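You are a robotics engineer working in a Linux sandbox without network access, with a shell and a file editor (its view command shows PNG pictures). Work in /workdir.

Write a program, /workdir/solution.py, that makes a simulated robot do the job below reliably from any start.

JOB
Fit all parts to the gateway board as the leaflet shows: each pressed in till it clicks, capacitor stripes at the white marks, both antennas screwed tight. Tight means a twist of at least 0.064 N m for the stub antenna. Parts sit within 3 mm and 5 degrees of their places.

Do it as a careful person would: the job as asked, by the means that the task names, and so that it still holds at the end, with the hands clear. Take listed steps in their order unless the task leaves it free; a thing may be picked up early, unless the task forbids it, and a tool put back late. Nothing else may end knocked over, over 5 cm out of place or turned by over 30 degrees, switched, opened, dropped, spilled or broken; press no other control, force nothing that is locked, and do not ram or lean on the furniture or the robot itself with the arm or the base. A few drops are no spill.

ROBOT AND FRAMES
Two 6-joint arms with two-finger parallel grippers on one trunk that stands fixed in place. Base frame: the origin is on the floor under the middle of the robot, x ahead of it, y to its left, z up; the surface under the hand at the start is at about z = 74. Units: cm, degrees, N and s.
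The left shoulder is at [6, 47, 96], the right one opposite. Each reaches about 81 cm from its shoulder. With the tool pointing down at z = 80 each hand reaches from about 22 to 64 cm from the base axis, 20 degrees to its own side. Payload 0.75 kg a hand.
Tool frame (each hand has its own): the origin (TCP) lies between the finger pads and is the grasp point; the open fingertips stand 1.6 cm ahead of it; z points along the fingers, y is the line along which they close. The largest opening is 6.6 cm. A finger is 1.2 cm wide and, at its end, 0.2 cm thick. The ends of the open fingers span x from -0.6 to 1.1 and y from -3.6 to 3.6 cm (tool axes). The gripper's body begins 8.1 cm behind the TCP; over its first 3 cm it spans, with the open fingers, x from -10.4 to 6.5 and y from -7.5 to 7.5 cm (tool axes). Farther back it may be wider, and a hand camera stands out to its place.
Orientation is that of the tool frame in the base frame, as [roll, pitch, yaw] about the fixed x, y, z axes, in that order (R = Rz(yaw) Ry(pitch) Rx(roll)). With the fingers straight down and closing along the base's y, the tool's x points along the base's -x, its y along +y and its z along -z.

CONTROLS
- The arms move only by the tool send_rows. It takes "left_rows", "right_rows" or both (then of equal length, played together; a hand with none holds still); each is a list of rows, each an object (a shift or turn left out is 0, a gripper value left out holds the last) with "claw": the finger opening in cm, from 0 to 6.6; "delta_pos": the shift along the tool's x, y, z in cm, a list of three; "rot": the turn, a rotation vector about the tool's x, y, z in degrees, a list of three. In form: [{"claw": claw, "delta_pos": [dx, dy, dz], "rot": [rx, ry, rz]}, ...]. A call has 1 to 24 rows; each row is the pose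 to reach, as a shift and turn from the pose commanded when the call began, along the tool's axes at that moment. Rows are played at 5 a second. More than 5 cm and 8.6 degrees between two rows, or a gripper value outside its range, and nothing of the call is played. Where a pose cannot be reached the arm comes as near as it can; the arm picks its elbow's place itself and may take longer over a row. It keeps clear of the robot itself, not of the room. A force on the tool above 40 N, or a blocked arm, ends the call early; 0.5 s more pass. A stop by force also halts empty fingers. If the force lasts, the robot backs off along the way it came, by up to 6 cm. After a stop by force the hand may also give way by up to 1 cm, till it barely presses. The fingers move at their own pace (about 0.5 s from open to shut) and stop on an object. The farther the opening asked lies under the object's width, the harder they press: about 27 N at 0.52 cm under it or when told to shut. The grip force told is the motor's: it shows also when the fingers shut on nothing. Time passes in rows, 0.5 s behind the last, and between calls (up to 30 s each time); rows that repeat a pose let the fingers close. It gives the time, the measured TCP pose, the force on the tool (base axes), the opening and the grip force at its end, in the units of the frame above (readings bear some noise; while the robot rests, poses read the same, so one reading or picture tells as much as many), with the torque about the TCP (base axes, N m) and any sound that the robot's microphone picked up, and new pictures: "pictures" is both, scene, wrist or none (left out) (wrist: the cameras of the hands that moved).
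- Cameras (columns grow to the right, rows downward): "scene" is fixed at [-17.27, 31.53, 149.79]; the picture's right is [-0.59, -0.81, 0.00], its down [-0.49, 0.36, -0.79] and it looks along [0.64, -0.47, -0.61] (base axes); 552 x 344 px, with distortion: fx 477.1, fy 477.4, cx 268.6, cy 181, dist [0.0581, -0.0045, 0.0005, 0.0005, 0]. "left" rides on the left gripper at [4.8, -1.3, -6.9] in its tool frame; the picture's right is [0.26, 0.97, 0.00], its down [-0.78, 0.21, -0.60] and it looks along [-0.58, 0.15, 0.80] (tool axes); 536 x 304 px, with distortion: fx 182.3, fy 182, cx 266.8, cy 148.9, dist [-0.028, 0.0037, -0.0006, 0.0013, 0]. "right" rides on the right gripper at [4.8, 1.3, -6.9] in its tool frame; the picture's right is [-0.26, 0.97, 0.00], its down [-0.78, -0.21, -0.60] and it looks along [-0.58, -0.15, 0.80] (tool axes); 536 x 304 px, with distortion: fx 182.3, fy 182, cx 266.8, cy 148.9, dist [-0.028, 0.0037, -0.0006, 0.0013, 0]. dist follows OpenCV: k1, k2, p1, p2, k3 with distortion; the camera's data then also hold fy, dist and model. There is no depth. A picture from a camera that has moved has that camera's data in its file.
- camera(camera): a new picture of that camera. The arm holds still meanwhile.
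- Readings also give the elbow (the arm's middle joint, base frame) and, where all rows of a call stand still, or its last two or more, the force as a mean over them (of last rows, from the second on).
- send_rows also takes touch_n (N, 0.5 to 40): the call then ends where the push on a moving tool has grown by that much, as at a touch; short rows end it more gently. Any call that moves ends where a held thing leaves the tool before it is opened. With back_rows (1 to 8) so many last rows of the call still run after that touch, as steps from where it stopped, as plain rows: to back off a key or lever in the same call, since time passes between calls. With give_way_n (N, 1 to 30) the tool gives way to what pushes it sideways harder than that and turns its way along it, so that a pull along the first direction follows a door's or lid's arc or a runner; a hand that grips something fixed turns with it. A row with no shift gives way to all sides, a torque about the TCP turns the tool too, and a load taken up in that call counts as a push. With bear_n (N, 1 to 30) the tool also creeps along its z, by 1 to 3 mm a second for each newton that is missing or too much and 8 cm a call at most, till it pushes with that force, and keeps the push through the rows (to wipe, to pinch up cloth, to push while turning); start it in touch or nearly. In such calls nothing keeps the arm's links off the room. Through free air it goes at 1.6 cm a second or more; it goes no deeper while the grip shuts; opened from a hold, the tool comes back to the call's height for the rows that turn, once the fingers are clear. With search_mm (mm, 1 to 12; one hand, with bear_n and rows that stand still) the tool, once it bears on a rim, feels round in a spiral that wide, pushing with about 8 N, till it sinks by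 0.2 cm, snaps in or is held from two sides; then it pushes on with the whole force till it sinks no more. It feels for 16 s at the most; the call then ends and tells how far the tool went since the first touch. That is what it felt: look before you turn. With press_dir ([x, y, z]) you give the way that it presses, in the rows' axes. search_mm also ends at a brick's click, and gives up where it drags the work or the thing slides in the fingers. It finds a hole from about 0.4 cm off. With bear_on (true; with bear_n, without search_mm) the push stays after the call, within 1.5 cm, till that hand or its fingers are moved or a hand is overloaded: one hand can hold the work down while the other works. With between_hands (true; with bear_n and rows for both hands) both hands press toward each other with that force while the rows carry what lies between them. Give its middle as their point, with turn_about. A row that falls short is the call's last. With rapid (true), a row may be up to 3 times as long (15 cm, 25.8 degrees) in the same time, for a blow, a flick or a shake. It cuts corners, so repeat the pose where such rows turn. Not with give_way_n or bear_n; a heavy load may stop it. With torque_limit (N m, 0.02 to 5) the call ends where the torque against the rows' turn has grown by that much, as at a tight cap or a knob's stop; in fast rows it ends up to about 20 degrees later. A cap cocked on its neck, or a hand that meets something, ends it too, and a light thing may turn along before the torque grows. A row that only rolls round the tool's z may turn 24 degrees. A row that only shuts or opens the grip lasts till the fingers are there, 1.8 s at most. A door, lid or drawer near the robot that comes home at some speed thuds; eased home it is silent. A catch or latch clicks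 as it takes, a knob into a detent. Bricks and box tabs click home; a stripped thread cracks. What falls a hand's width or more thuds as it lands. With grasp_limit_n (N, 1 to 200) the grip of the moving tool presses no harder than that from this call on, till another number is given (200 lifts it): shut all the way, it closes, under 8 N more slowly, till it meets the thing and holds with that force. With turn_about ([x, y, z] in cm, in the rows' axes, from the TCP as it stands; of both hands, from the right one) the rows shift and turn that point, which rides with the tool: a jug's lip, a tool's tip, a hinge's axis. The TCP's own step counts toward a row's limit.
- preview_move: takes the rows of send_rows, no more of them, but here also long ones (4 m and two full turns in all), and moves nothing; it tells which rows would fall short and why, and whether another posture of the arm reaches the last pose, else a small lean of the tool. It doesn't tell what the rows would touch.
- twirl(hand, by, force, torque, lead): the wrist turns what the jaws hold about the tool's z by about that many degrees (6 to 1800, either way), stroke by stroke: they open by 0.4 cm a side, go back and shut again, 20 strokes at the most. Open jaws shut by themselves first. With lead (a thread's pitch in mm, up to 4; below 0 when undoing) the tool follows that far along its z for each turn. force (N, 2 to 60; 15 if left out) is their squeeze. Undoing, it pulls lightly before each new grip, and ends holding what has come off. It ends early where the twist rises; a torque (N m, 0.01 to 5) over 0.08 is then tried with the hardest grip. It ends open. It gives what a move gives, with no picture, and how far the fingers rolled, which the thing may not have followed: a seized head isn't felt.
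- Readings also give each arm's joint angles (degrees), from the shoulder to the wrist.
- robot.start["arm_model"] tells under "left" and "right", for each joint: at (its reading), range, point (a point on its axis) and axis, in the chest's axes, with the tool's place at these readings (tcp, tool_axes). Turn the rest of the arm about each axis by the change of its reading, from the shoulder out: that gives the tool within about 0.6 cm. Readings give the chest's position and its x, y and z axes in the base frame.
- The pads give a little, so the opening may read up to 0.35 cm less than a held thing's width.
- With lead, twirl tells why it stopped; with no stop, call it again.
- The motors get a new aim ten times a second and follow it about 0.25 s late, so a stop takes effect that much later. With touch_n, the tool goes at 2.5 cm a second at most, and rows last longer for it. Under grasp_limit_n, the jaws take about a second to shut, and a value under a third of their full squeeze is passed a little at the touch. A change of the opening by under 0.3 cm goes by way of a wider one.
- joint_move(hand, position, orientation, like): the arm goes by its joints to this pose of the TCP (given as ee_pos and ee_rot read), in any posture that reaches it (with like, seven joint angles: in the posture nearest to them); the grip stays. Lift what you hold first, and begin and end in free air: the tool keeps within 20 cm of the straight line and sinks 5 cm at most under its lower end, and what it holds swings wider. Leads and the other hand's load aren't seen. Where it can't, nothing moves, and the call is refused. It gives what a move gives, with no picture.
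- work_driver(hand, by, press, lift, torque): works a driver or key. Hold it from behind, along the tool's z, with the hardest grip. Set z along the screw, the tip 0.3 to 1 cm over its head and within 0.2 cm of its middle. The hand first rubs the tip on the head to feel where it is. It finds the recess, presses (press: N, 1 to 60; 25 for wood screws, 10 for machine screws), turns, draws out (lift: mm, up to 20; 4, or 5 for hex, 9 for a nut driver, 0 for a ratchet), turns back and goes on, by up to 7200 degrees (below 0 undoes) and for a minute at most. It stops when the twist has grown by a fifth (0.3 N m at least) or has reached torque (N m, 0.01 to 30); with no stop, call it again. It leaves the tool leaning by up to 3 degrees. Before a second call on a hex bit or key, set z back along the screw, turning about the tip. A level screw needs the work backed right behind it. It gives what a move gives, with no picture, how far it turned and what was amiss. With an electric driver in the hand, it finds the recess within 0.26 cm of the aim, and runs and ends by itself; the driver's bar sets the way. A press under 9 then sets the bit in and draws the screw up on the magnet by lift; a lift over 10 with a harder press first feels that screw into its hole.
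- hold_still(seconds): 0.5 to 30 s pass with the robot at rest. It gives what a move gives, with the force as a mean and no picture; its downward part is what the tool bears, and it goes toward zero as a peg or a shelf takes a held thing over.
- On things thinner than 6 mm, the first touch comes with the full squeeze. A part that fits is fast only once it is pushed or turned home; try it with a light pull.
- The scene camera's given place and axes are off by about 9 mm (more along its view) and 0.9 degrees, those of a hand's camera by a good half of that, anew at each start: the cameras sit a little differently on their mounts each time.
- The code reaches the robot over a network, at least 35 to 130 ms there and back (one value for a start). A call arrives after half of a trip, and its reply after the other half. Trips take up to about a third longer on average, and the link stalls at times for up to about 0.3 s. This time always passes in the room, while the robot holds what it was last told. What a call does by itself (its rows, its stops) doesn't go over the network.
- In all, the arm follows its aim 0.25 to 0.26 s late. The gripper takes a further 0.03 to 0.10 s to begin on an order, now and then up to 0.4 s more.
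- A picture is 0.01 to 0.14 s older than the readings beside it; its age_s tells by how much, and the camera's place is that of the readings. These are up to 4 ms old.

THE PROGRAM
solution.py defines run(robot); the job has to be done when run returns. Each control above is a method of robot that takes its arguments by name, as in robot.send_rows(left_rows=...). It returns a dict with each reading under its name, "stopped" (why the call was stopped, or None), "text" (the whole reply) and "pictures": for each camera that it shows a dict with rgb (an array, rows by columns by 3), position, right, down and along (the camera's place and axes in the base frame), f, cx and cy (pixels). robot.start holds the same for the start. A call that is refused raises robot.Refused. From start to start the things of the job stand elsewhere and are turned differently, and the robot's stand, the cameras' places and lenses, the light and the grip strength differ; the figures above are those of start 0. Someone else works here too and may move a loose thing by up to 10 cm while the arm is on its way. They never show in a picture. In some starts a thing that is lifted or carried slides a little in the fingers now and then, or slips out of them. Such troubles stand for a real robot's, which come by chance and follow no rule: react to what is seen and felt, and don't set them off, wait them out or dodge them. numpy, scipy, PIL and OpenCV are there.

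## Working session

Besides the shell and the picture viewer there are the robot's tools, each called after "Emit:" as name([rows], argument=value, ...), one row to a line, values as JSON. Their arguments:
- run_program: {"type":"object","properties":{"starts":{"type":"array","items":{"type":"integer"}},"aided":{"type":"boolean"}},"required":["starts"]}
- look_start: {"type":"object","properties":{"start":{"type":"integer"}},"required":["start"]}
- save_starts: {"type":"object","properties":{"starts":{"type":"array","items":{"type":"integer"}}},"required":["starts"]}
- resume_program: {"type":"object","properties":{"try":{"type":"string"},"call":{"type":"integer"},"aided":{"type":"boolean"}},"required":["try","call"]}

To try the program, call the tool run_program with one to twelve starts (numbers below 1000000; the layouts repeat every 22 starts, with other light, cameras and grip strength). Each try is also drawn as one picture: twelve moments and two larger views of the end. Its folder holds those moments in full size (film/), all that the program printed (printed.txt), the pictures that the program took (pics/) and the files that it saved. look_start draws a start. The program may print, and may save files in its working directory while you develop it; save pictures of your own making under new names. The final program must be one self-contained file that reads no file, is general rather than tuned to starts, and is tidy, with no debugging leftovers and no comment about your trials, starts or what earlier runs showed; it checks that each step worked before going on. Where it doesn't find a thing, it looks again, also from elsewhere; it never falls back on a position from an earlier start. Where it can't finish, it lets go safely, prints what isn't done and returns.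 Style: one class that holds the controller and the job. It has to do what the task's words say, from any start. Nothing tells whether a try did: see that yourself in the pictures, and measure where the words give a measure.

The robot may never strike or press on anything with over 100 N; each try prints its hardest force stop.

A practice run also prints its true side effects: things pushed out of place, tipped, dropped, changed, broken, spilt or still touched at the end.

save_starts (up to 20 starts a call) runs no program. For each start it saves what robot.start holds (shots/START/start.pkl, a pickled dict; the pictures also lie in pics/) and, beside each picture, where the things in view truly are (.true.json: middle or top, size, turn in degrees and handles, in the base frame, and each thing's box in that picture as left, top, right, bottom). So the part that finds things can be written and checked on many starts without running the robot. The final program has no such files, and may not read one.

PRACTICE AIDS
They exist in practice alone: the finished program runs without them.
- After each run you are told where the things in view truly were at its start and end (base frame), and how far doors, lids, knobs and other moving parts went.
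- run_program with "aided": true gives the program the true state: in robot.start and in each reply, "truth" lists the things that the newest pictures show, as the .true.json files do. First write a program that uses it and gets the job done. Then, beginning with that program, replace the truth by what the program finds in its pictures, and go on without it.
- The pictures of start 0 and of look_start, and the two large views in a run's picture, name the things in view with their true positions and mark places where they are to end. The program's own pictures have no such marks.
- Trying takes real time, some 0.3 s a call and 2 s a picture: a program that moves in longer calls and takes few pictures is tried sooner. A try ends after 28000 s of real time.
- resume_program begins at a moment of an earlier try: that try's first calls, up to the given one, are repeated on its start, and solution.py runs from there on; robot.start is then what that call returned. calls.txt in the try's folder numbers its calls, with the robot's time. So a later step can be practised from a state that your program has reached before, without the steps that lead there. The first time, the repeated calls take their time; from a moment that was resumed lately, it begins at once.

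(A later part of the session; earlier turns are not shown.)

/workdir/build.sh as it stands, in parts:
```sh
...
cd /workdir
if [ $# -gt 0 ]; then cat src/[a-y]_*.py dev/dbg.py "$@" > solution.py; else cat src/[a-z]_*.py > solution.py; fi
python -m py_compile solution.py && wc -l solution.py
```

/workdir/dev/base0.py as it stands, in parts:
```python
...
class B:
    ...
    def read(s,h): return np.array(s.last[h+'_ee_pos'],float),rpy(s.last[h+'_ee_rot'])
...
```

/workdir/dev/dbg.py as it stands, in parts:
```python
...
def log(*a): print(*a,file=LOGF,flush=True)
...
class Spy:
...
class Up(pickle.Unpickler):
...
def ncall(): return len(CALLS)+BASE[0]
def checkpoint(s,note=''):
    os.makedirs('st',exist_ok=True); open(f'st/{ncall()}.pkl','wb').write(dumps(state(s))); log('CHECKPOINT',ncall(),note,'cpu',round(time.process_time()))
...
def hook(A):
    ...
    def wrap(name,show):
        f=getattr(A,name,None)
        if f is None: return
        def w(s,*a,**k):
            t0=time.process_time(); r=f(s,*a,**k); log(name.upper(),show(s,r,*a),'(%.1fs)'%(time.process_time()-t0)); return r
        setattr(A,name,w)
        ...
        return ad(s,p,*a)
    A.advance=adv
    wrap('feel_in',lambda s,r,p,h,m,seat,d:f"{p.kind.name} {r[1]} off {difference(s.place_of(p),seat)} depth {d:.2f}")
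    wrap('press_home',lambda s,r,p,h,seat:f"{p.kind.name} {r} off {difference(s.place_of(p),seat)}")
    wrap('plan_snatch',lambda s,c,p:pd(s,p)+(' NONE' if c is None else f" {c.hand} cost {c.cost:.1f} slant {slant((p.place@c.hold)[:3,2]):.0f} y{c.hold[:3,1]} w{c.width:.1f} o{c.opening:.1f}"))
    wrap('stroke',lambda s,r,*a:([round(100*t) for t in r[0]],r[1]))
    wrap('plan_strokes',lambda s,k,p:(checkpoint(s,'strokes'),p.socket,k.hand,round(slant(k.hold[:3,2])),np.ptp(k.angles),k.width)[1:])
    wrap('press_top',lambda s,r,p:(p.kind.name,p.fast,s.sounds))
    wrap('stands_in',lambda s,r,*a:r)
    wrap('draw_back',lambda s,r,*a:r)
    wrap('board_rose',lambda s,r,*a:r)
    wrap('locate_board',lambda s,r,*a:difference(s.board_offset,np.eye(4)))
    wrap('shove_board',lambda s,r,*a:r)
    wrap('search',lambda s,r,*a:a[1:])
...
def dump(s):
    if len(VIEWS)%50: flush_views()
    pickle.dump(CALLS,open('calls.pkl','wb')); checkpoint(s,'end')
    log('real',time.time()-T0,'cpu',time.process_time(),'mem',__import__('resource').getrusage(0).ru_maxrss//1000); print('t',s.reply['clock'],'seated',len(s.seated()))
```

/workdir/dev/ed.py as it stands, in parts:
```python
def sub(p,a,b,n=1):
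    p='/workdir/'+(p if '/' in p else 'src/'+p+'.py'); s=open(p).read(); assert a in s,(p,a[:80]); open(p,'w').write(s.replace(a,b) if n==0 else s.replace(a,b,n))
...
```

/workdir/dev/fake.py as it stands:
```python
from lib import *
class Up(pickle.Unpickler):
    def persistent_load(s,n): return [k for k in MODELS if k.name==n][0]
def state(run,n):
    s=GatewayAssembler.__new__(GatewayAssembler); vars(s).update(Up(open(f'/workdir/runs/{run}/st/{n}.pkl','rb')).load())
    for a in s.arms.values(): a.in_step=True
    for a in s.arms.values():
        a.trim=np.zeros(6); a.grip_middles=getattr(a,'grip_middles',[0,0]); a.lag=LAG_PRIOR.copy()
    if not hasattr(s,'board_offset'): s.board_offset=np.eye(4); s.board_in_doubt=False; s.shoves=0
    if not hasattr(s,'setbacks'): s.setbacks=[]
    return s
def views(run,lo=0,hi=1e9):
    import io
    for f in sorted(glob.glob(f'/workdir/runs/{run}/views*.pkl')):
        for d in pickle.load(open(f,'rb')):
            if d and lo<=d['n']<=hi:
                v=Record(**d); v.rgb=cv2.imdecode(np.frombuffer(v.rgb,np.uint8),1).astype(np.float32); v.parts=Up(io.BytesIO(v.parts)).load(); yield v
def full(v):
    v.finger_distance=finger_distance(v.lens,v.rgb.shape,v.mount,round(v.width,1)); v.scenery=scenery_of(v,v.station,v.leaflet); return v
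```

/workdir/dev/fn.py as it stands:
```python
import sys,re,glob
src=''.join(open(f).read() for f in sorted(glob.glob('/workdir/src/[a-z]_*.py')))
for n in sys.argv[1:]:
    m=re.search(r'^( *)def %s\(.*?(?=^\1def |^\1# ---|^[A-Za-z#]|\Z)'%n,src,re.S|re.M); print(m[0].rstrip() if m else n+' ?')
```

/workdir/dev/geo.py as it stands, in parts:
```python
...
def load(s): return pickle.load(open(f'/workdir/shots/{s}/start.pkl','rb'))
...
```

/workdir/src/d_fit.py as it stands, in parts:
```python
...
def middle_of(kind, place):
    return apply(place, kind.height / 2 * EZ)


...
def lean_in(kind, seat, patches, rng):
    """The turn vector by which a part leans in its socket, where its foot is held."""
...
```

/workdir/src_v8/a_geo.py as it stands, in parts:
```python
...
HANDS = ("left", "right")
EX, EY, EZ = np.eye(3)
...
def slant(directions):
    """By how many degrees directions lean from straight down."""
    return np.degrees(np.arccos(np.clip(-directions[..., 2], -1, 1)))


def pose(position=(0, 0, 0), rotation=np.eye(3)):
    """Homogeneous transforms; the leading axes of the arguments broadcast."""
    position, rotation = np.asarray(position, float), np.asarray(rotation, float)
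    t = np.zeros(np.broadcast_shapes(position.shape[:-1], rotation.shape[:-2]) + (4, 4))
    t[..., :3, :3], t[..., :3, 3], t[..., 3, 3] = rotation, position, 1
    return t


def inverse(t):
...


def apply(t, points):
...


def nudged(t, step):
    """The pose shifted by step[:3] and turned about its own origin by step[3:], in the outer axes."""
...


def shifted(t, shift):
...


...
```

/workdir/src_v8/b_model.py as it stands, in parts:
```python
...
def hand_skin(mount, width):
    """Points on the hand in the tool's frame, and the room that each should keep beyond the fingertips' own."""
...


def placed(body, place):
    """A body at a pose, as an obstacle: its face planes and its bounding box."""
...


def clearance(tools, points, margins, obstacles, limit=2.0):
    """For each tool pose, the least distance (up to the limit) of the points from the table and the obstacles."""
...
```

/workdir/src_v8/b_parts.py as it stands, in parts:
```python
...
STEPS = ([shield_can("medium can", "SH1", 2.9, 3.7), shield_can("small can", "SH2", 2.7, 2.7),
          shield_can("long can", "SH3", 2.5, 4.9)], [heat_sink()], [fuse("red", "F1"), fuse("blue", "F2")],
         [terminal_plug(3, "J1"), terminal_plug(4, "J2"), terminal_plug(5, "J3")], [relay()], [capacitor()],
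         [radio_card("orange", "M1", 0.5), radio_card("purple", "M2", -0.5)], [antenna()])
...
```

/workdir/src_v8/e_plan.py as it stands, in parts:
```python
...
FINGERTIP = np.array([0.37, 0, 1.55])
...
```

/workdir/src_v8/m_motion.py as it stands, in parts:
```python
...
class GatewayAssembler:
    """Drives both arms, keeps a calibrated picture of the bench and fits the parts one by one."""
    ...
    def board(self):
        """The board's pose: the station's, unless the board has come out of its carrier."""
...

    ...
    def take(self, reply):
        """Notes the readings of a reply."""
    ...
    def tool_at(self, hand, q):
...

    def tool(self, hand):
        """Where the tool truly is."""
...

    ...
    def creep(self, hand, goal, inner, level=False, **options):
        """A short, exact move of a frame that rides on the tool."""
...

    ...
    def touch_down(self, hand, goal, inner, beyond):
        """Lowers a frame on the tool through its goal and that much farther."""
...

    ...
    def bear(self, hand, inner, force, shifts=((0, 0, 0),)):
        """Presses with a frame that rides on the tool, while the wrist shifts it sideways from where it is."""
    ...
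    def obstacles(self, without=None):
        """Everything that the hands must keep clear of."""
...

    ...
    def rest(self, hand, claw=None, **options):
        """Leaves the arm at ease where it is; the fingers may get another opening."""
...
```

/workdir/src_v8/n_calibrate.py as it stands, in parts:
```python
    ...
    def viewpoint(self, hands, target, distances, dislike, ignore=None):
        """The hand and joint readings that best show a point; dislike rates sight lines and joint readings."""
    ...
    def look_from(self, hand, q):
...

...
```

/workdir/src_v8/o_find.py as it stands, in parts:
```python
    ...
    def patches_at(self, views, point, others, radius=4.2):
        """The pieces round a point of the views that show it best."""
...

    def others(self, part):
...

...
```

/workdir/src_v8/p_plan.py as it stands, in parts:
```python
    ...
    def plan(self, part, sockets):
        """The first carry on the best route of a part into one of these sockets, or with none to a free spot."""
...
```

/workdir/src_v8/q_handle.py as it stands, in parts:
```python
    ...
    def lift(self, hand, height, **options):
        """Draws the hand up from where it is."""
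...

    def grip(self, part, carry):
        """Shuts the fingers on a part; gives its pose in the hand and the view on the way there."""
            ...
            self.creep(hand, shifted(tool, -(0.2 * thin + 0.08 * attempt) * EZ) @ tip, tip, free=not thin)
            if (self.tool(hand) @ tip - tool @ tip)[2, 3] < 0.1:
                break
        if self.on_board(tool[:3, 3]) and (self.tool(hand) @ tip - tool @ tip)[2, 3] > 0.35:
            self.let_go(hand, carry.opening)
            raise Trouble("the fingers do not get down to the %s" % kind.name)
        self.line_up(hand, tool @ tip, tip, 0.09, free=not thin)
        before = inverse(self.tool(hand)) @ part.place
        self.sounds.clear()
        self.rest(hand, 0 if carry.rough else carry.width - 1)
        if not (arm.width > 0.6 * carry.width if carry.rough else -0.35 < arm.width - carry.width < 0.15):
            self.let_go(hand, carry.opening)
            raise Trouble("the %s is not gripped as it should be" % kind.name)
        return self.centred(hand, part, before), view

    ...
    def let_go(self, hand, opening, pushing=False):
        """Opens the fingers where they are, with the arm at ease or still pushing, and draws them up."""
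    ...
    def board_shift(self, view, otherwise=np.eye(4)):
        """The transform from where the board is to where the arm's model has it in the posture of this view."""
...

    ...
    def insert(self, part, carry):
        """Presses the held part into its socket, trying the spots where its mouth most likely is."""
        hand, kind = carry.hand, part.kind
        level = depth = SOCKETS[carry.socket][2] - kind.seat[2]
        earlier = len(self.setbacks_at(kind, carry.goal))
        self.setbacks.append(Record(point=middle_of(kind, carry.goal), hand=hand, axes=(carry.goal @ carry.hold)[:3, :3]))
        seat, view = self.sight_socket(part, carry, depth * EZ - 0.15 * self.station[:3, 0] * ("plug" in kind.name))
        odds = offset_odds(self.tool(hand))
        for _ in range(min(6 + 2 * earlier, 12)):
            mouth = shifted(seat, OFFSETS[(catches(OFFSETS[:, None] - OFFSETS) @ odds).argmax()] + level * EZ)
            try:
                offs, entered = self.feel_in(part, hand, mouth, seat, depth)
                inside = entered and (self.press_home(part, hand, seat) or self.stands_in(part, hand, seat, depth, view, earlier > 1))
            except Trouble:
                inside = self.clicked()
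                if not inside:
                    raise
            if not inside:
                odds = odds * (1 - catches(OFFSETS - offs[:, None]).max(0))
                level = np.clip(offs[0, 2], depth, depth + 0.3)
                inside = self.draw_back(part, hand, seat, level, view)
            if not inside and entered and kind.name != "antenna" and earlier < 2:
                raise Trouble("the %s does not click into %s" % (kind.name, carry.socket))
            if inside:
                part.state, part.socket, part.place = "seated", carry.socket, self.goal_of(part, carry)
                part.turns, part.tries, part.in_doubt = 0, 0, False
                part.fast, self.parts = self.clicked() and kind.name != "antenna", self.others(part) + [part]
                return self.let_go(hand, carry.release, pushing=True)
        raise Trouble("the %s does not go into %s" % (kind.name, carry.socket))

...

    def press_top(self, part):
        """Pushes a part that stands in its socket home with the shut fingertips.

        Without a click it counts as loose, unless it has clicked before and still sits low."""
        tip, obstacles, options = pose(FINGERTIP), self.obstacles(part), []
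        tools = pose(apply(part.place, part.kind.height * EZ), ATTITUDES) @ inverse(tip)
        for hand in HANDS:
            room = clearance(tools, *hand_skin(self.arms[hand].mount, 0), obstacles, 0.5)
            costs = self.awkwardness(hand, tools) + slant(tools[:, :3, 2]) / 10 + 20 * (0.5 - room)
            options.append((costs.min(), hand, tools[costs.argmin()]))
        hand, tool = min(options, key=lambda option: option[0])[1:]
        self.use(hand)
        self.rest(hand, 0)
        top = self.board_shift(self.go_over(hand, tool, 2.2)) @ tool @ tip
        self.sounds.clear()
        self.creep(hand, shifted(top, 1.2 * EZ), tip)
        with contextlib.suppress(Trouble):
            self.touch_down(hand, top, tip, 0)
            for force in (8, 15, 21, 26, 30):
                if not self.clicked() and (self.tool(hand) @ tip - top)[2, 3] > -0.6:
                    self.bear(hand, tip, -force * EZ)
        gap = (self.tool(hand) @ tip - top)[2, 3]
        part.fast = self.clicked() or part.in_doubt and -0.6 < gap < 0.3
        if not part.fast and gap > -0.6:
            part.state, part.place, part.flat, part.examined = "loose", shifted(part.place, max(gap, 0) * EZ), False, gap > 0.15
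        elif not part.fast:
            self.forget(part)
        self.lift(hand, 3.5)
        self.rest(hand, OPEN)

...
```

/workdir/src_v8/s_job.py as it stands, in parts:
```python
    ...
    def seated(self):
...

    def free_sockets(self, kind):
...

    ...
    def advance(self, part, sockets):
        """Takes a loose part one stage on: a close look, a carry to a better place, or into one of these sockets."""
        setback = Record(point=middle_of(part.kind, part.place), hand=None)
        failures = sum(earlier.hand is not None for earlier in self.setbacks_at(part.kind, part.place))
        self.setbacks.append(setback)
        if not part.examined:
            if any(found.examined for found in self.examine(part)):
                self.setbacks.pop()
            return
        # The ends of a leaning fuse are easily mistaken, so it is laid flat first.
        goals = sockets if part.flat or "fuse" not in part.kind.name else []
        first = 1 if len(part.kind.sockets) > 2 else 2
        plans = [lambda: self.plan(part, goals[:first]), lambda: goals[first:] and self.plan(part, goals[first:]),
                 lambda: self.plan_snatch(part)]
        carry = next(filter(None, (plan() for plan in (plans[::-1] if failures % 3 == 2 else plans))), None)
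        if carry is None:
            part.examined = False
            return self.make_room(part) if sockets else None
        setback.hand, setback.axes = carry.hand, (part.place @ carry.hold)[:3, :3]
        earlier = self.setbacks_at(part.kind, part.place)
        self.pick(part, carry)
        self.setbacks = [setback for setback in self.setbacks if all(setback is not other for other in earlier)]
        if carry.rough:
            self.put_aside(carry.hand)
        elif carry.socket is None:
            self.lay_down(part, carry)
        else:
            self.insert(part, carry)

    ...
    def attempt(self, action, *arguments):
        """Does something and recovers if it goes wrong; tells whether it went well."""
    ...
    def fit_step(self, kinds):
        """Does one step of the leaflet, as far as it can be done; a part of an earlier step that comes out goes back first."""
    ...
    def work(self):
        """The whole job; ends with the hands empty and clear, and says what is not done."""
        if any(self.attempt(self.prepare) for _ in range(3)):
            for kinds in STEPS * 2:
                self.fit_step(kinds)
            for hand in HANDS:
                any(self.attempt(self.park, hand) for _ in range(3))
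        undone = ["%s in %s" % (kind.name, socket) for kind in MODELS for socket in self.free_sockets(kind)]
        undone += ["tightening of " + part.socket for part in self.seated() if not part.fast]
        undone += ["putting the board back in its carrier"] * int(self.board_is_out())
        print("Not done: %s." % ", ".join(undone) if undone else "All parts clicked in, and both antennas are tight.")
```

```bash
cd /workdir; python dev/fn.py plan awkwardness seat_of | cut -c1-170; grep -n "def " src/p_plan.py | cut -d: -f2 | tr -s ' ' | tr '\n' ';'
```

```text
    def plan(self, part, sockets):
        """The first carry on the best route of a part into one of these sockets, or with none to a free spot."""
        kind, grasps, obstacles = part.kind, grasps_of(part.kind), self.obstacles(part)
        seats = [(socket, self.seat_of(kind, socket) @ pose(rotation=spin)) for socket in sockets for spin in kind.symmetry[:4]]
        places = np.array([part.place] + [seat for _, seat in seats] + list(self.staging_places(part, kind.rests)))
        seated = (np.arange(len(places)) > 0) & (np.arange(len(places)) <= len(seats))
        costs, checked, best = self.grasp_costs(part, places, seated), {}, Record(cost=np.inf, carry=None)

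        @functools.cache
        def snugness(p, g):
            own = [placed(body, places[p]) for body in kind.bulk[1:]]
            return tip_costs(grasps[g], places[p], obstacles + own, 0.12 if seated[p] else 0.02)

        def check(h, g, a, b):
            grasp, hand = grasps[g], HANDS[h]
            rating = grasp.cost + snugness(a, g) + snugness(b, g)
            hold = pose(grasp.places[rating.argmin()], grasp.axes)
            openings = [self.free_opening(hand, places[p] @ hold, grasp.width, obstacles) if np.isfinite(rating.min())
                        else grasp.width if np.isfinite(snugness(p, g).min()) else None for p in (a, b)]
            for p, opening in zip((a, b), openings):
                if opening is None:
                    costs[h, p, g] = np.inf
            if None not in openings:
                cramped = 0.5 - self.room_on_board(hand, places[b] @ hold, grasp.width) if seated[b] else 0
                costs[h, b if a == 0 and not seated[b] else a, g] += rating.min() + 2 * (openings[0] < grasp.width + 1) + 10 * cramped
                checked[h, g, a, b] = Record(hand=hand, hold=hold, width=grasp.width, opening=openings[0], release=openings[1],
                                             goal=places[b], socket=seats[b - 1][0] if seated[b] else None, rough=False)

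        def total(route):
            return sum(costs[h, a, g] + costs[h, b, g] + REGRASP_TOLL for h, g, a, b in route)

        for margin in np.arange(0.01, 8, 0.01):
            route = cheapest_route(costs, seated if sockets else np.arange(len(places)) > 0, REGRASP_TOLL)
            if route is None or total(route) > best.cost - margin:
                break
            for carry in set(route) - set(checked):
                check(*carry)
            if set(route) <= set(checked) and total(route) < best.cost:
                best = Record(cost=total(route), carry=checked[route[0]])
        return best.carry
    def awkwardness(self, hand, tools):
        """How ill true tool poses suit an arm for fine work; infinite where it cannot do it."""
        q, room = self.posture(hand, tools)
        room = np.minimum(room, self.posture(hand, shifted(tools, 3 * EZ))[1])
        reach = np.linalg.norm((tools[:, :3, 3] - SHOULDER[hand])[:, :2], axis=1)
        cants = np.degrees(np.arcsin(np.abs(tools[:, 2, 1]).clip(0, 1)))
        cost = ((slant(tools[:, :3, 2]) / 32) ** 2 + (cants / 14) ** 2 + np.maximum(12 - room, 0) ** 2 / 20
                + np.maximum(reach - 50, 0) / 8 + np.maximum(25 - np.abs(q[:, 4]), 0) / 5
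                + np.maximum(50 - q[:, 2], 0) ** 2 / 100)
        return np.where(room > 2, cost, np.inf)
    def seat_of(self, kind, socket):
        return self.board @ pose(kind.seat + (*SOCKETS[socket][0], 0))
 def seat_of(self, kind, socket); def staging_places(self, part, rests); def reach_room(self, hand, tools); def awkwardness(self, hand, tools); def grasp_costs(self, part, places, seated); def plan(self, part, sockets); def snugness(p, g); def check(h, g, a, b); def total(route); def room_on_board(self, hand, tool, width); def free_opening(self, hand, tool, width, obstacles); def free(extra); def plan_snatch(self, part); def holds(hand, start, steps);
```

```bash
cd /workdir; python dev/fn.py room_on_board | cut -c1-170; cd dev; cat > t147.py <<'E'
from fake import *
import sys,re
base=GatewayAssembler.obstacles
def variant(h):
    def ob(s,without=None):
        return base(s,without)+[placed(p.kind.bulk[0],shifted(p.place,h*EZ)) for p in s.seated() if p is not without and p.kind.name=='capacitor']
    return ob
for run in sys.argv[1:]:
    L=open(f'../runs/{run}/log.txt').read().split('\n')
    ns=[int(l.split()[1]) for l in L if l.startswith('CHECKPOINT') and 'capacitor' in l and ' ex ' in l]
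    for n in ns:
        s=state(run,n)
        caps=[p for p in s.parts if p.kind.name=='capacitor']
        if not any(p.state=='seated' for p in caps): continue
        p=[p for p in caps if p.state=='loose'][0]; o=[]
        for h in (0,0.4):
            GatewayAssembler.obstacles=variant(h)
            c=s.plan(p,s.free_sockets(p.kind))
            o.append('NONE' if c is None else f"{c.hand[0]} {c.socket} z{(c.goal@c.hold)[:3,2].round(1)} tip{apply(c.hold,FINGERTIP)[2]:.1f} rel{c.release-c.width:.1f}")
        print(run[4:],n,' | '.join(o))
E
python t147.py 031_start47 031_start52 031_start44 031_start50 > o0.txt & python t147.py 031_start53 031_start48 031_start46 031_start57 031_start58 > o1.txt; wait; cat o0.txt o1.txt | tr -s ' '
```

```text
    def room_on_board(self, hand, tool, width):
        """How far a hand at this pose stays from the seated parts, up to half a cm."""
        neighbours = [placed(body, part.place) for part in self.seated() for body in part.kind.bulk]
        return clearance(tool[None], *hand_skin(self.arms[hand].mount, width), neighbours, 0.5)[0]
start47 558 r None z[-0.2 0.4 -0.9] tip2.3 rel1.4 | r None z[ 0. -0.5 -0.8] tip2.3 rel1.4
start47 574 r None z[-0.2 0.1 -1. ] tip2.1 rel1.4 | r None z[ 0.4 -0.6 -0.7] tip2.6 rel1.4
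start47 592 r None z[-0.2 -0.1 -1. ] tip2.1 rel1.4 | r None z[ 0. 0. -1.] tip2.1 rel1.4
start47 610 r None z[-0.3 -0.5 -0.8] tip2.0 rel0.5 | r None z[-0. -0.7 -0.7] tip2.5 rel1.4
start47 625 r C1 z[-0.3 0.6 -0.7] tip3.2 rel1.4 | r None z[ 0.5 -0.5 -0.7] tip2.5 rel1.4
start52 426 r None z[ 0.1 -0.3 -0.9] tip2.2 rel1.4 | r None z[ 0.2 -0.7 -0.7] tip2.5 rel1.4
start52 440 r None z[-0.2 0.1 -1. ] tip2.1 rel1.4 | r None z[ 0.4 -0.3 -0.9] tip2.1 rel0.5
start52 453 r C1 z[ 0.4 0.6 -0.7] tip3.2 rel1.4 | r None z[ 0. -0.7 -0.7] tip2.5 rel1.4
start44 544 r None z[-0.3 0.1 -0.9] tip2.2 rel1.4 | r None z[-0.1 -0.7 -0.7] tip2.5 rel1.4
start44 566 r C1 z[ 0.4 0.6 -0.7] tip3.2 rel1.4 | r C1 z[ 0.7 0.2 -0.7] tip3.2 rel0.5
start50 499 r C1 z[ 0.4 0.6 -0.7] tip3.2 rel1.4 | r None z[ 0.4 -0.3 -0.9] tip2.1 rel0.5
start50 577 r C1 z[ 0.4 0.6 -0.7] tip3.3 rel1.4 | r None z[-0.2 0.2 -1. ] tip2.1 rel1.4
start53 502 r None z[-0. -0.3 -1. ] tip2.2 rel1.4 | r None z[-0. 0.3 -1. ] tip2.1 rel1.4
start53 515 r C2 z[ 0.5 -0.5 -0.7] tip3.2 rel0.7 | r None z[-0.5 -0.1 -0.9] tip2.1 rel0.5
start48 567 r C1 z[ 0.3 0.6 -0.7] tip3.2 rel1.4 | r None z[ 0.4 -0.6 -0.7] tip2.5 rel1.4
start46 493 r None z[-0.5 0. -0.9] tip2.1 rel0.5 | r None z[-0.5 0. -0.9] tip2.1 rel0.5
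start46 507 r None z[-0.3 -0.2 -0.9] tip2.0 rel1.4 | r None z[-0.3 -0.2 -0.9] tip2.0 rel1.4
start46 521 r C2 z[-0.5 0.5 -0.7] tip2.6 rel1.4 | r C2 z[-0.5 0.5 -0.7] tip2.6 rel1.4
start57 583 r None z[ 0.2 -0.3 -0.9] tip1.6 rel1.4 | r None z[ 0.2 -0.3 -0.9] tip1.6 rel1.4
start57 600 r None z[-0. 0. -1.] tip2.1 rel1.4 | r None z[-0. 0. -1.] tip2.1 rel1.4
start57 617 r None z[-0.2 0.7 -0.7] tip2.6 rel1.4 | r None z[ 0.3 0.6 -0.7] tip2.6 rel1.4
start57 631 r None z[-0.1 -0.7 -0.7] tip2.6 rel1.4 | r None z[-0.1 -0.7 -0.7] tip2.6 rel1.4
start57 649 r C1 z[ 0.7 -0. -0.7] tip2.8 rel1.1 | r C1 z[ 0.7 -0. -0.7] tip2.6 rel0.7
start58 611 r None z[-0.7 0.2 -0.7] tip2.5 rel1.4 | r None z[ 0.4 -0.6 -0.7] tip2.5 rel1.4
start58 628 r None z[ 0.5 -0.5 -0.7] tip2.5 rel1.4 | r None z[-0.5 0.5 -0.7] tip2.5 rel1.4
start58 644 r C2 z[ 0.7 -0. -0.7] tip2.8 rel1.1 | r C2 z[ 0.7 -0. -0.7] tip1.7 rel0.7
start58 667 r C2 z[ 0.7 -0. -0.7] tip2.8 rel0.7 | r C2 z[ 0.7 -0. -0.7] tip2.6 rel0.7
```

```bash
cd /workdir/dev; cat ed.py; cat > e50.py <<'E'
from ed import *
sub('q_handle.py','''    def press_top(self, part):
        """Pushes a part that stands in its socket home with the shut fingertips.

        Without a click it counts as loose, unless it has clicked before and still sits low."""
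        tip, obstacles''','''    def point_at(self, part):
        """Brings shut fingertips close over a seated part; gives the hand and their pose on the middle of its top."""
        tip, obstacles''')
sub('q_handle.py','''        self.sounds.clear()
        self.creep(hand, shifted(top, 1.2 * EZ), tip)
''','''        self.creep(hand, shifted(top, 1.2 * EZ), tip)
        return hand, top

    def press_top(self, part):
        """Pushes a part that stands in its socket home with the shut fingertips.

        Without a click it counts as loose, unless it has clicked before and still sits low."""
        (hand, top), tip = self.point_at(part), pose(FINGERTIP)
        self.sounds.clear()
''')
sub('q_handle.py','part.turns, part.tries, part.in_doubt = 0, 0, False','part.turns, part.tries, part.in_doubt, part.askew = 0, 0, False, False')
open('/workdir/src/r_align.py','w').write('''
    # ------------------------------------------------------------ keeping seated parts upright

    def look_down_on(self, parts):
        """Views from above these seated parts, with the camera's place measured against the board."""
        views, spin = [], self.rng.uniform(-15, 15, 2)
        for part in sorted(parts, key=lambda part: part.place[1, 3]):
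            view = self.look_from(*self.viewpoint(HANDS, apply(part.place, part.kind.height * EZ), (12.5, 14, 16, 19),
                                                  lambda sights, q: np.abs(slant(sights) - 10) / 2 + sights[:, :2] @ spin, part))
            shift = self.board_shift(view, None)
            if shift is not None:
                view.camera = inverse(shift) @ view.camera
                views.append(view)
        return views

    def lean_of(self, part, views):
        """A seated part's lean as these views show it, or None if they do not."""
        patches = self.patches_at(views, middle_of(part.kind, part.place), self.others(part), 3.2)
        return lean_in(part.kind, part.place, patches, self.rng) if patches else None

    def straighten(self, part, lean):
        """Presses on a leaning part with the shut fingertips, and draws its top back over its socket."""
        (hand, top), tip = self.point_at(part), pose(FINGERTIP)
        sway = np.cross(np.radians(lean), np.ptp(part.kind.bulk[0].vertices[:, 2]) * EZ)
        self.touch_down(hand, shifted(top, sway), tip, 0)
        for force in (6, 12, 18):
            self.bear(hand, tip, -force * EZ, [np.clip((top - self.tool(hand) @ tip)[:3, 3] * (0.8, 0.8, 0), -0.3, 0.3)])
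        self.rest(hand)
        self.lift(hand, 3.5)

    def inspect(self, kinds):
        """Checks that the seated parts of these kinds stand upright, and rights those that do not."""
        limits = {kind.name: limit for kind in kinds for name, limit in LEAN_LIMITS.items() if name in kind.name}
        parts = [part for part in self.seated() if part.kind.name in limits and part.fast]
        for last_look in (False, False, False, True):
            views = self.look_down_on(parts)
            leans, parts = [(part, self.lean_of(part, views)) for part in parts], []
            for part, lean in leans:
                part.askew = lean is not None and np.linalg.norm(lean) > limits[part.kind.name]
                parts += [part] * int(part.askew or lean is None)
                if part.askew and not last_look:
                    self.straighten(part, lean)
''')
sub('s_job.py','first = 1 if len(part.kind.sockets) > 2 else 2','first = 1 if part.kind.name in ("relay", "capacitor") else 2')
sub('s_job.py','''                self.fit_step(kinds)
            for hand''','''                self.fit_step(kinds)
                any(self.attempt(self.inspect, kinds) for _ in range(2))
            for hand''')
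sub('s_job.py','''        undone += ["putting''','''        undone += ["straightening of " + part.socket for part in self.seated() if part.askew]
        undone += ["putting''')
E
python e50.py; grep -n -B1 -A3 "CLEAR_STRIPE =\|TIME_LIMIT =" ../src/*.py | cut -c1-170; python fn.py use
```

```text
def sub(p,a,b,n=1):
    p='/workdir/'+(p if '/' in p else 'src/'+p+'.py'); s=open(p).read(); assert a in s,(p,a[:80]); open(p,'w').write(s.replace(a,b) if n==0 else s.replace(a,b,n))
def method(p,name,new):
    import re
    p='/workdir/src/'+p+'.py'; s=open(p).read(); m=re.search(r'^( *)def '+name+r'\(',s,re.M); ind=m.group(1)
    e=re.search(r'\n\n+(?= {0,%d}\S)'%len(ind),s[m.start():]); end=m.start()+e.start() if e else len(s.rstrip('\n'))
    open(p,'w').write(s[:m.start()]+new.strip('\n')+s[end:] if new.strip() else s[:m.start()]+s[end:].lstrip('\n'))
../src/d_fit.py-22-SHARP = 12
../src/d_fit.py:23:CLEAR_STRIPE = 0.45
../src/d_fit.py-24-FAMILIES = (("orange", "red"), ("blue", "navy"), ("green",), ("white",), ("black",))
../src/d_fit.py-25-
../src/d_fit.py-26-
--
../src/e_plan.py-25-OFFSETS = grid(*[np.linspace(-0.44, 0.44, 23)] * 2, 0)
../src/e_plan.py:26:TIME_LIMIT = 4500
../src/e_plan.py-27-
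../src/e_plan.py-28-
../src/e_plan.py-29-def offset_odds(tool):
    def use(self, hand):
        self.park(HANDS[hand == "left"])Traceback (most recent call last):
  File "/workdir/dev/e50.py", line 2, in <module>
    sub('q_handle.py','''    def press_top(self, part):
    ~~~^^^^^^^^^^^^^^^^^^^^^^^^^^^^^^^^^^^^^^^^^^^^^^^^
            """Pushes a part that stands in its socket home with the shut fingertips.
            ^^^^^^^^^^^^^^^^^^^^^^^^^^^^^^^^^^^^^^^^^^^^^^^^^^^^^^^^^^^^^^^^^^^^^^^^^
    ...<3 lines>...
            """Brings shut fingertips close over a seated part; gives the hand and their pose on the middle of its top."""
            ^^^^^^^^^^^^^^^^^^^^^^^^^^^^^^^^^^^^^^^^^^^^^^^^^^^^^^^^^^^^^^^^^^^^^^^^^^^^^^^^^^^^^^^^^^^^^^^^^^^^^^^^^^^^^^
            tip, obstacles''')
            ^^^^^^^^^^^^^^^^^^
  File "/workdir/dev/ed.py", line 2, in sub
    p='/workdir/'+(p if '/' in p else 'src/'+p+'.py'); s=open(p).read(); assert a in s,(p,a[:80]); open(p,'w').write(s.replace(a,b) if n==0 else s.replace(a,b,n))
                                                         ~~~~^^^
FileNotFoundError: [Errno 2] No such file or directory: '/workdir/src/q_handle.py.py'
```

```bash
cd /workdir/dev; sed -i "s/sub('q_handle.py'/sub('q_handle'/; s/sub('s_job.py'/sub('s_job'/" e50.py; python e50.py; python - <<'E'
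from ed import *
sub('e_plan','TIME_LIMIT = 4500','# The parts that can lean in their sockets, and the measured lean at which they are righted.\nLEAN_LIMITS = {"fuse": 5.5, "plug": 5.5, "relay": 4, "capacitor": 2.8, "card": 4}\nTIME_LIMIT = 4500')
sub('dev/dbg.py',"    wrap('stands_in'","""    def true_tilt(s,p): return [x['tilt'] for x in s.reply.get('truth') or getattr(s.robot,'truth',None) or [] if x['name'].split()[-1]==p.kind.name.split()[-1] and np.linalg.norm(np.array(x['centre'])[:2]-p.place[:2,3])<1.2]
    wrap('lean_of',lambda s,r,p,v:f"{p.socket} {r if r is None else r[:2].round(1)} true {true_tilt(s,p)} views {len(v)}")
    wrap('straighten',lambda s,r,p,l:p.socket)
    wrap('stands_in'""")
E
cat > x16.py <<'E'
TIME_LIMIT=3400
class Enough(Exception): pass
BAD=[]
def note(s,t):
    log('TROUBLE',t); BAD.append(2 if 'does not go' in str(t) else 0.3 if 'has been moved' in str(t) else 1)
    if sum(BAD)>11.5: raise Enough()
GatewayAssembler.note=note
def tip_over(s,part):
    carry=s.plan(part,[])
    if not carry: return
    inner=s.grip(part,carry)[0]@pose(part.kind.bulk[0].vertices[:,2].min()*EZ)
    a=s.rng.integers(4)*np.pi/2+s.rng.normal(0,0.3); t=11*np.array([np.cos(a),np.sin(a),0])
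    goal=nudged(s.tool(carry.hand)@inner,np.r_[0,0,0.05,t])
    for _ in range(2): s.creep(carry.hand,goal,inner)
    log('TIPPED',part.socket,t)
    s.let_go(carry.hand,carry.opening)
def run(robot):
    s=GatewayAssembler(Spy(robot))
    try:
        s.work(); log('SABOTAGE',ncall()); checkpoint(s,'done')
        s.rng=np.random.default_rng(int(s.reply['clock']))
        if len(s.seated())==19 and ncall()<1300:
            for i in sorted(s.rng.choice([2,3,4,6],2,replace=False).tolist()+[5]):
                if os.path.exists('/tmp/no_more'): break
                ps=[p for p in s.seated() if any(p.kind is k for k in STEPS[i])]
                s.attempt(tip_over,s,ps[s.rng.integers(len(ps))])
                s.fit_step(STEPS[i]); s.attempt(s.inspect,STEPS[i])
    except Enough: print('ENOUGH')
    except Exception: log(traceback.format_exc()); print('CRASH')
    dump(s)
E
cat > t148.py <<'E'
from fake import *
run='031_start47'; s=state(run,1031)
calls=pickle.load(open(f'../runs/{run}/calls.pkl','rb')); s.take({**calls[-1][2],'pictures':{}})
vs=[full(v) for v in views(run,640,660)]
spots=[]
def look_from(h,q):
    T=s.tool_at(h,q); C=T@s.arms[h].mount; print(h,'cam',C[:3,3].round(1),'z',T[:3,2].round(2),'tcp',T[:3,3].round(1)); s.arms[h].q=q; import copy; return copy.copy(vs[0])
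s.look_from=look_from
s.straighten=lambda p,l: print('straighten',p.socket,l)
t=time.time()
s.inspect(STEPS[5]); s.inspect(STEPS[0]); print(time.time()-t)
for k in (2,3,4,6): s.look_down_on([p for p in s.seated() if any(p.kind is kk for kk in STEPS[k])])
del s.straighten
for n in ('use','rest','creep','touch_down','lift'): setattr(s,n,lambda *a,**k:None)
s.bear=lambda *a:None
def go(h,t,z): print(h,slant(t[:3,2]).round(),clearance(t[None],*hand_skin(s.arms[h].mount,0),s.obstacles(p),1).round(2),end='; '); return vs[0]
s.go_over=go
for p in s.seated():
    if p.kind.name!='antenna': print(p.socket,end=' '); s.straighten(p,np.array([3.,2,0]))
E
python t148.py; cd ..; ./build.sh dev/x16.py
```

```text
right cam [ 45.7 -10.4  91.8] z [-0.1   0.18 -0.98] tcp [ 48.2 -12.7  85.2]
right cam [45.7 -7.  91.8] z [-0.1   0.18 -0.98] tcp [48.2 -9.3 85.2]
straighten C2 [-9.041 -7.799  0.   ]
right cam [ 45.4 -11.8  91.8] z [-0.18  0.1  -0.98] tcp [ 48.6 -12.5  85.2]
straighten C2 [ -1.435 -14.818  -0.   ]
right cam [ 50.5 -13.6  91.7] z [-0.29  0.51 -0.81] tcp [ 49.4 -14.4  84.5]
straighten C2 [  1.46  -15.119   0.   ]
right cam [ 45.7 -10.4  91.8] z [-0.1   0.18 -0.98] tcp [ 48.2 -12.7  85.2]
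0.8203432559967041
right cam [ 44.9 -26.3  90.8] z [-0.29  0.51 -0.81] tcp [ 43.8 -27.   83.5]
right cam [ 44.9 -23.7  90.8] z [-0.29  0.51 -0.81] tcp [ 43.8 -24.4  83.5]
right cam [ 39.6 -16.2  91.4] z [-0.1   0.18 -0.98] tcp [ 42.1 -18.4  84.8]
right cam [ 39.6 -11.4  91.4] z [-0.1   0.18 -0.98] tcp [ 42.1 -13.6  84.8]
right cam [39.7 -7.3 91.4] z [-0.1   0.18 -0.98] tcp [42.1 -9.5 84.8]
right cam [ 40.9 -30.2  92.3] z [-0.18  0.1  -0.98] tcp [ 42.8 -32.9  85.7]
right cam [ 40.9 -27.6  92.3] z [-0.18  0.1  -0.98] tcp [ 42.9 -30.3  85.7]
right cam [ 40.9 -25.   92.3] z [-0.18  0.1  -0.98] tcp [ 42.9 -27.7  85.7]
right cam [ 45.6 -30.3  92.5] z [-0.1   0.18 -0.98] tcp [ 48.  -32.5  85.9]
right cam [ 45.6 -25.7  92.5] z [-0.1   0.18 -0.98] tcp [ 48.1 -28.   85.9]
SH3 right 0.0 [0.57]; SH2 right 0.0 [0.57]; SH1 right 12.0 [0.5]; U2 right 0.0 [1.]; U1 right 0.0 [1.]; F1 right 0.0 [1.]; F2 right 0.0 [0.76]; J2 right 0.0 [0.97]; J3 right 0.0 [0.97]; J1 right 0.0 [0.95]; K1 right 0.0 [1.]; K2 right 0.0 [1.]; K3 right 0.0 [1.]; C2 right 0.0 [1.]; C1 right 0.0 [1.]; M2 right 0.0 [1.]; M1 right 0.0 [1.]; 2969 solution.py
```

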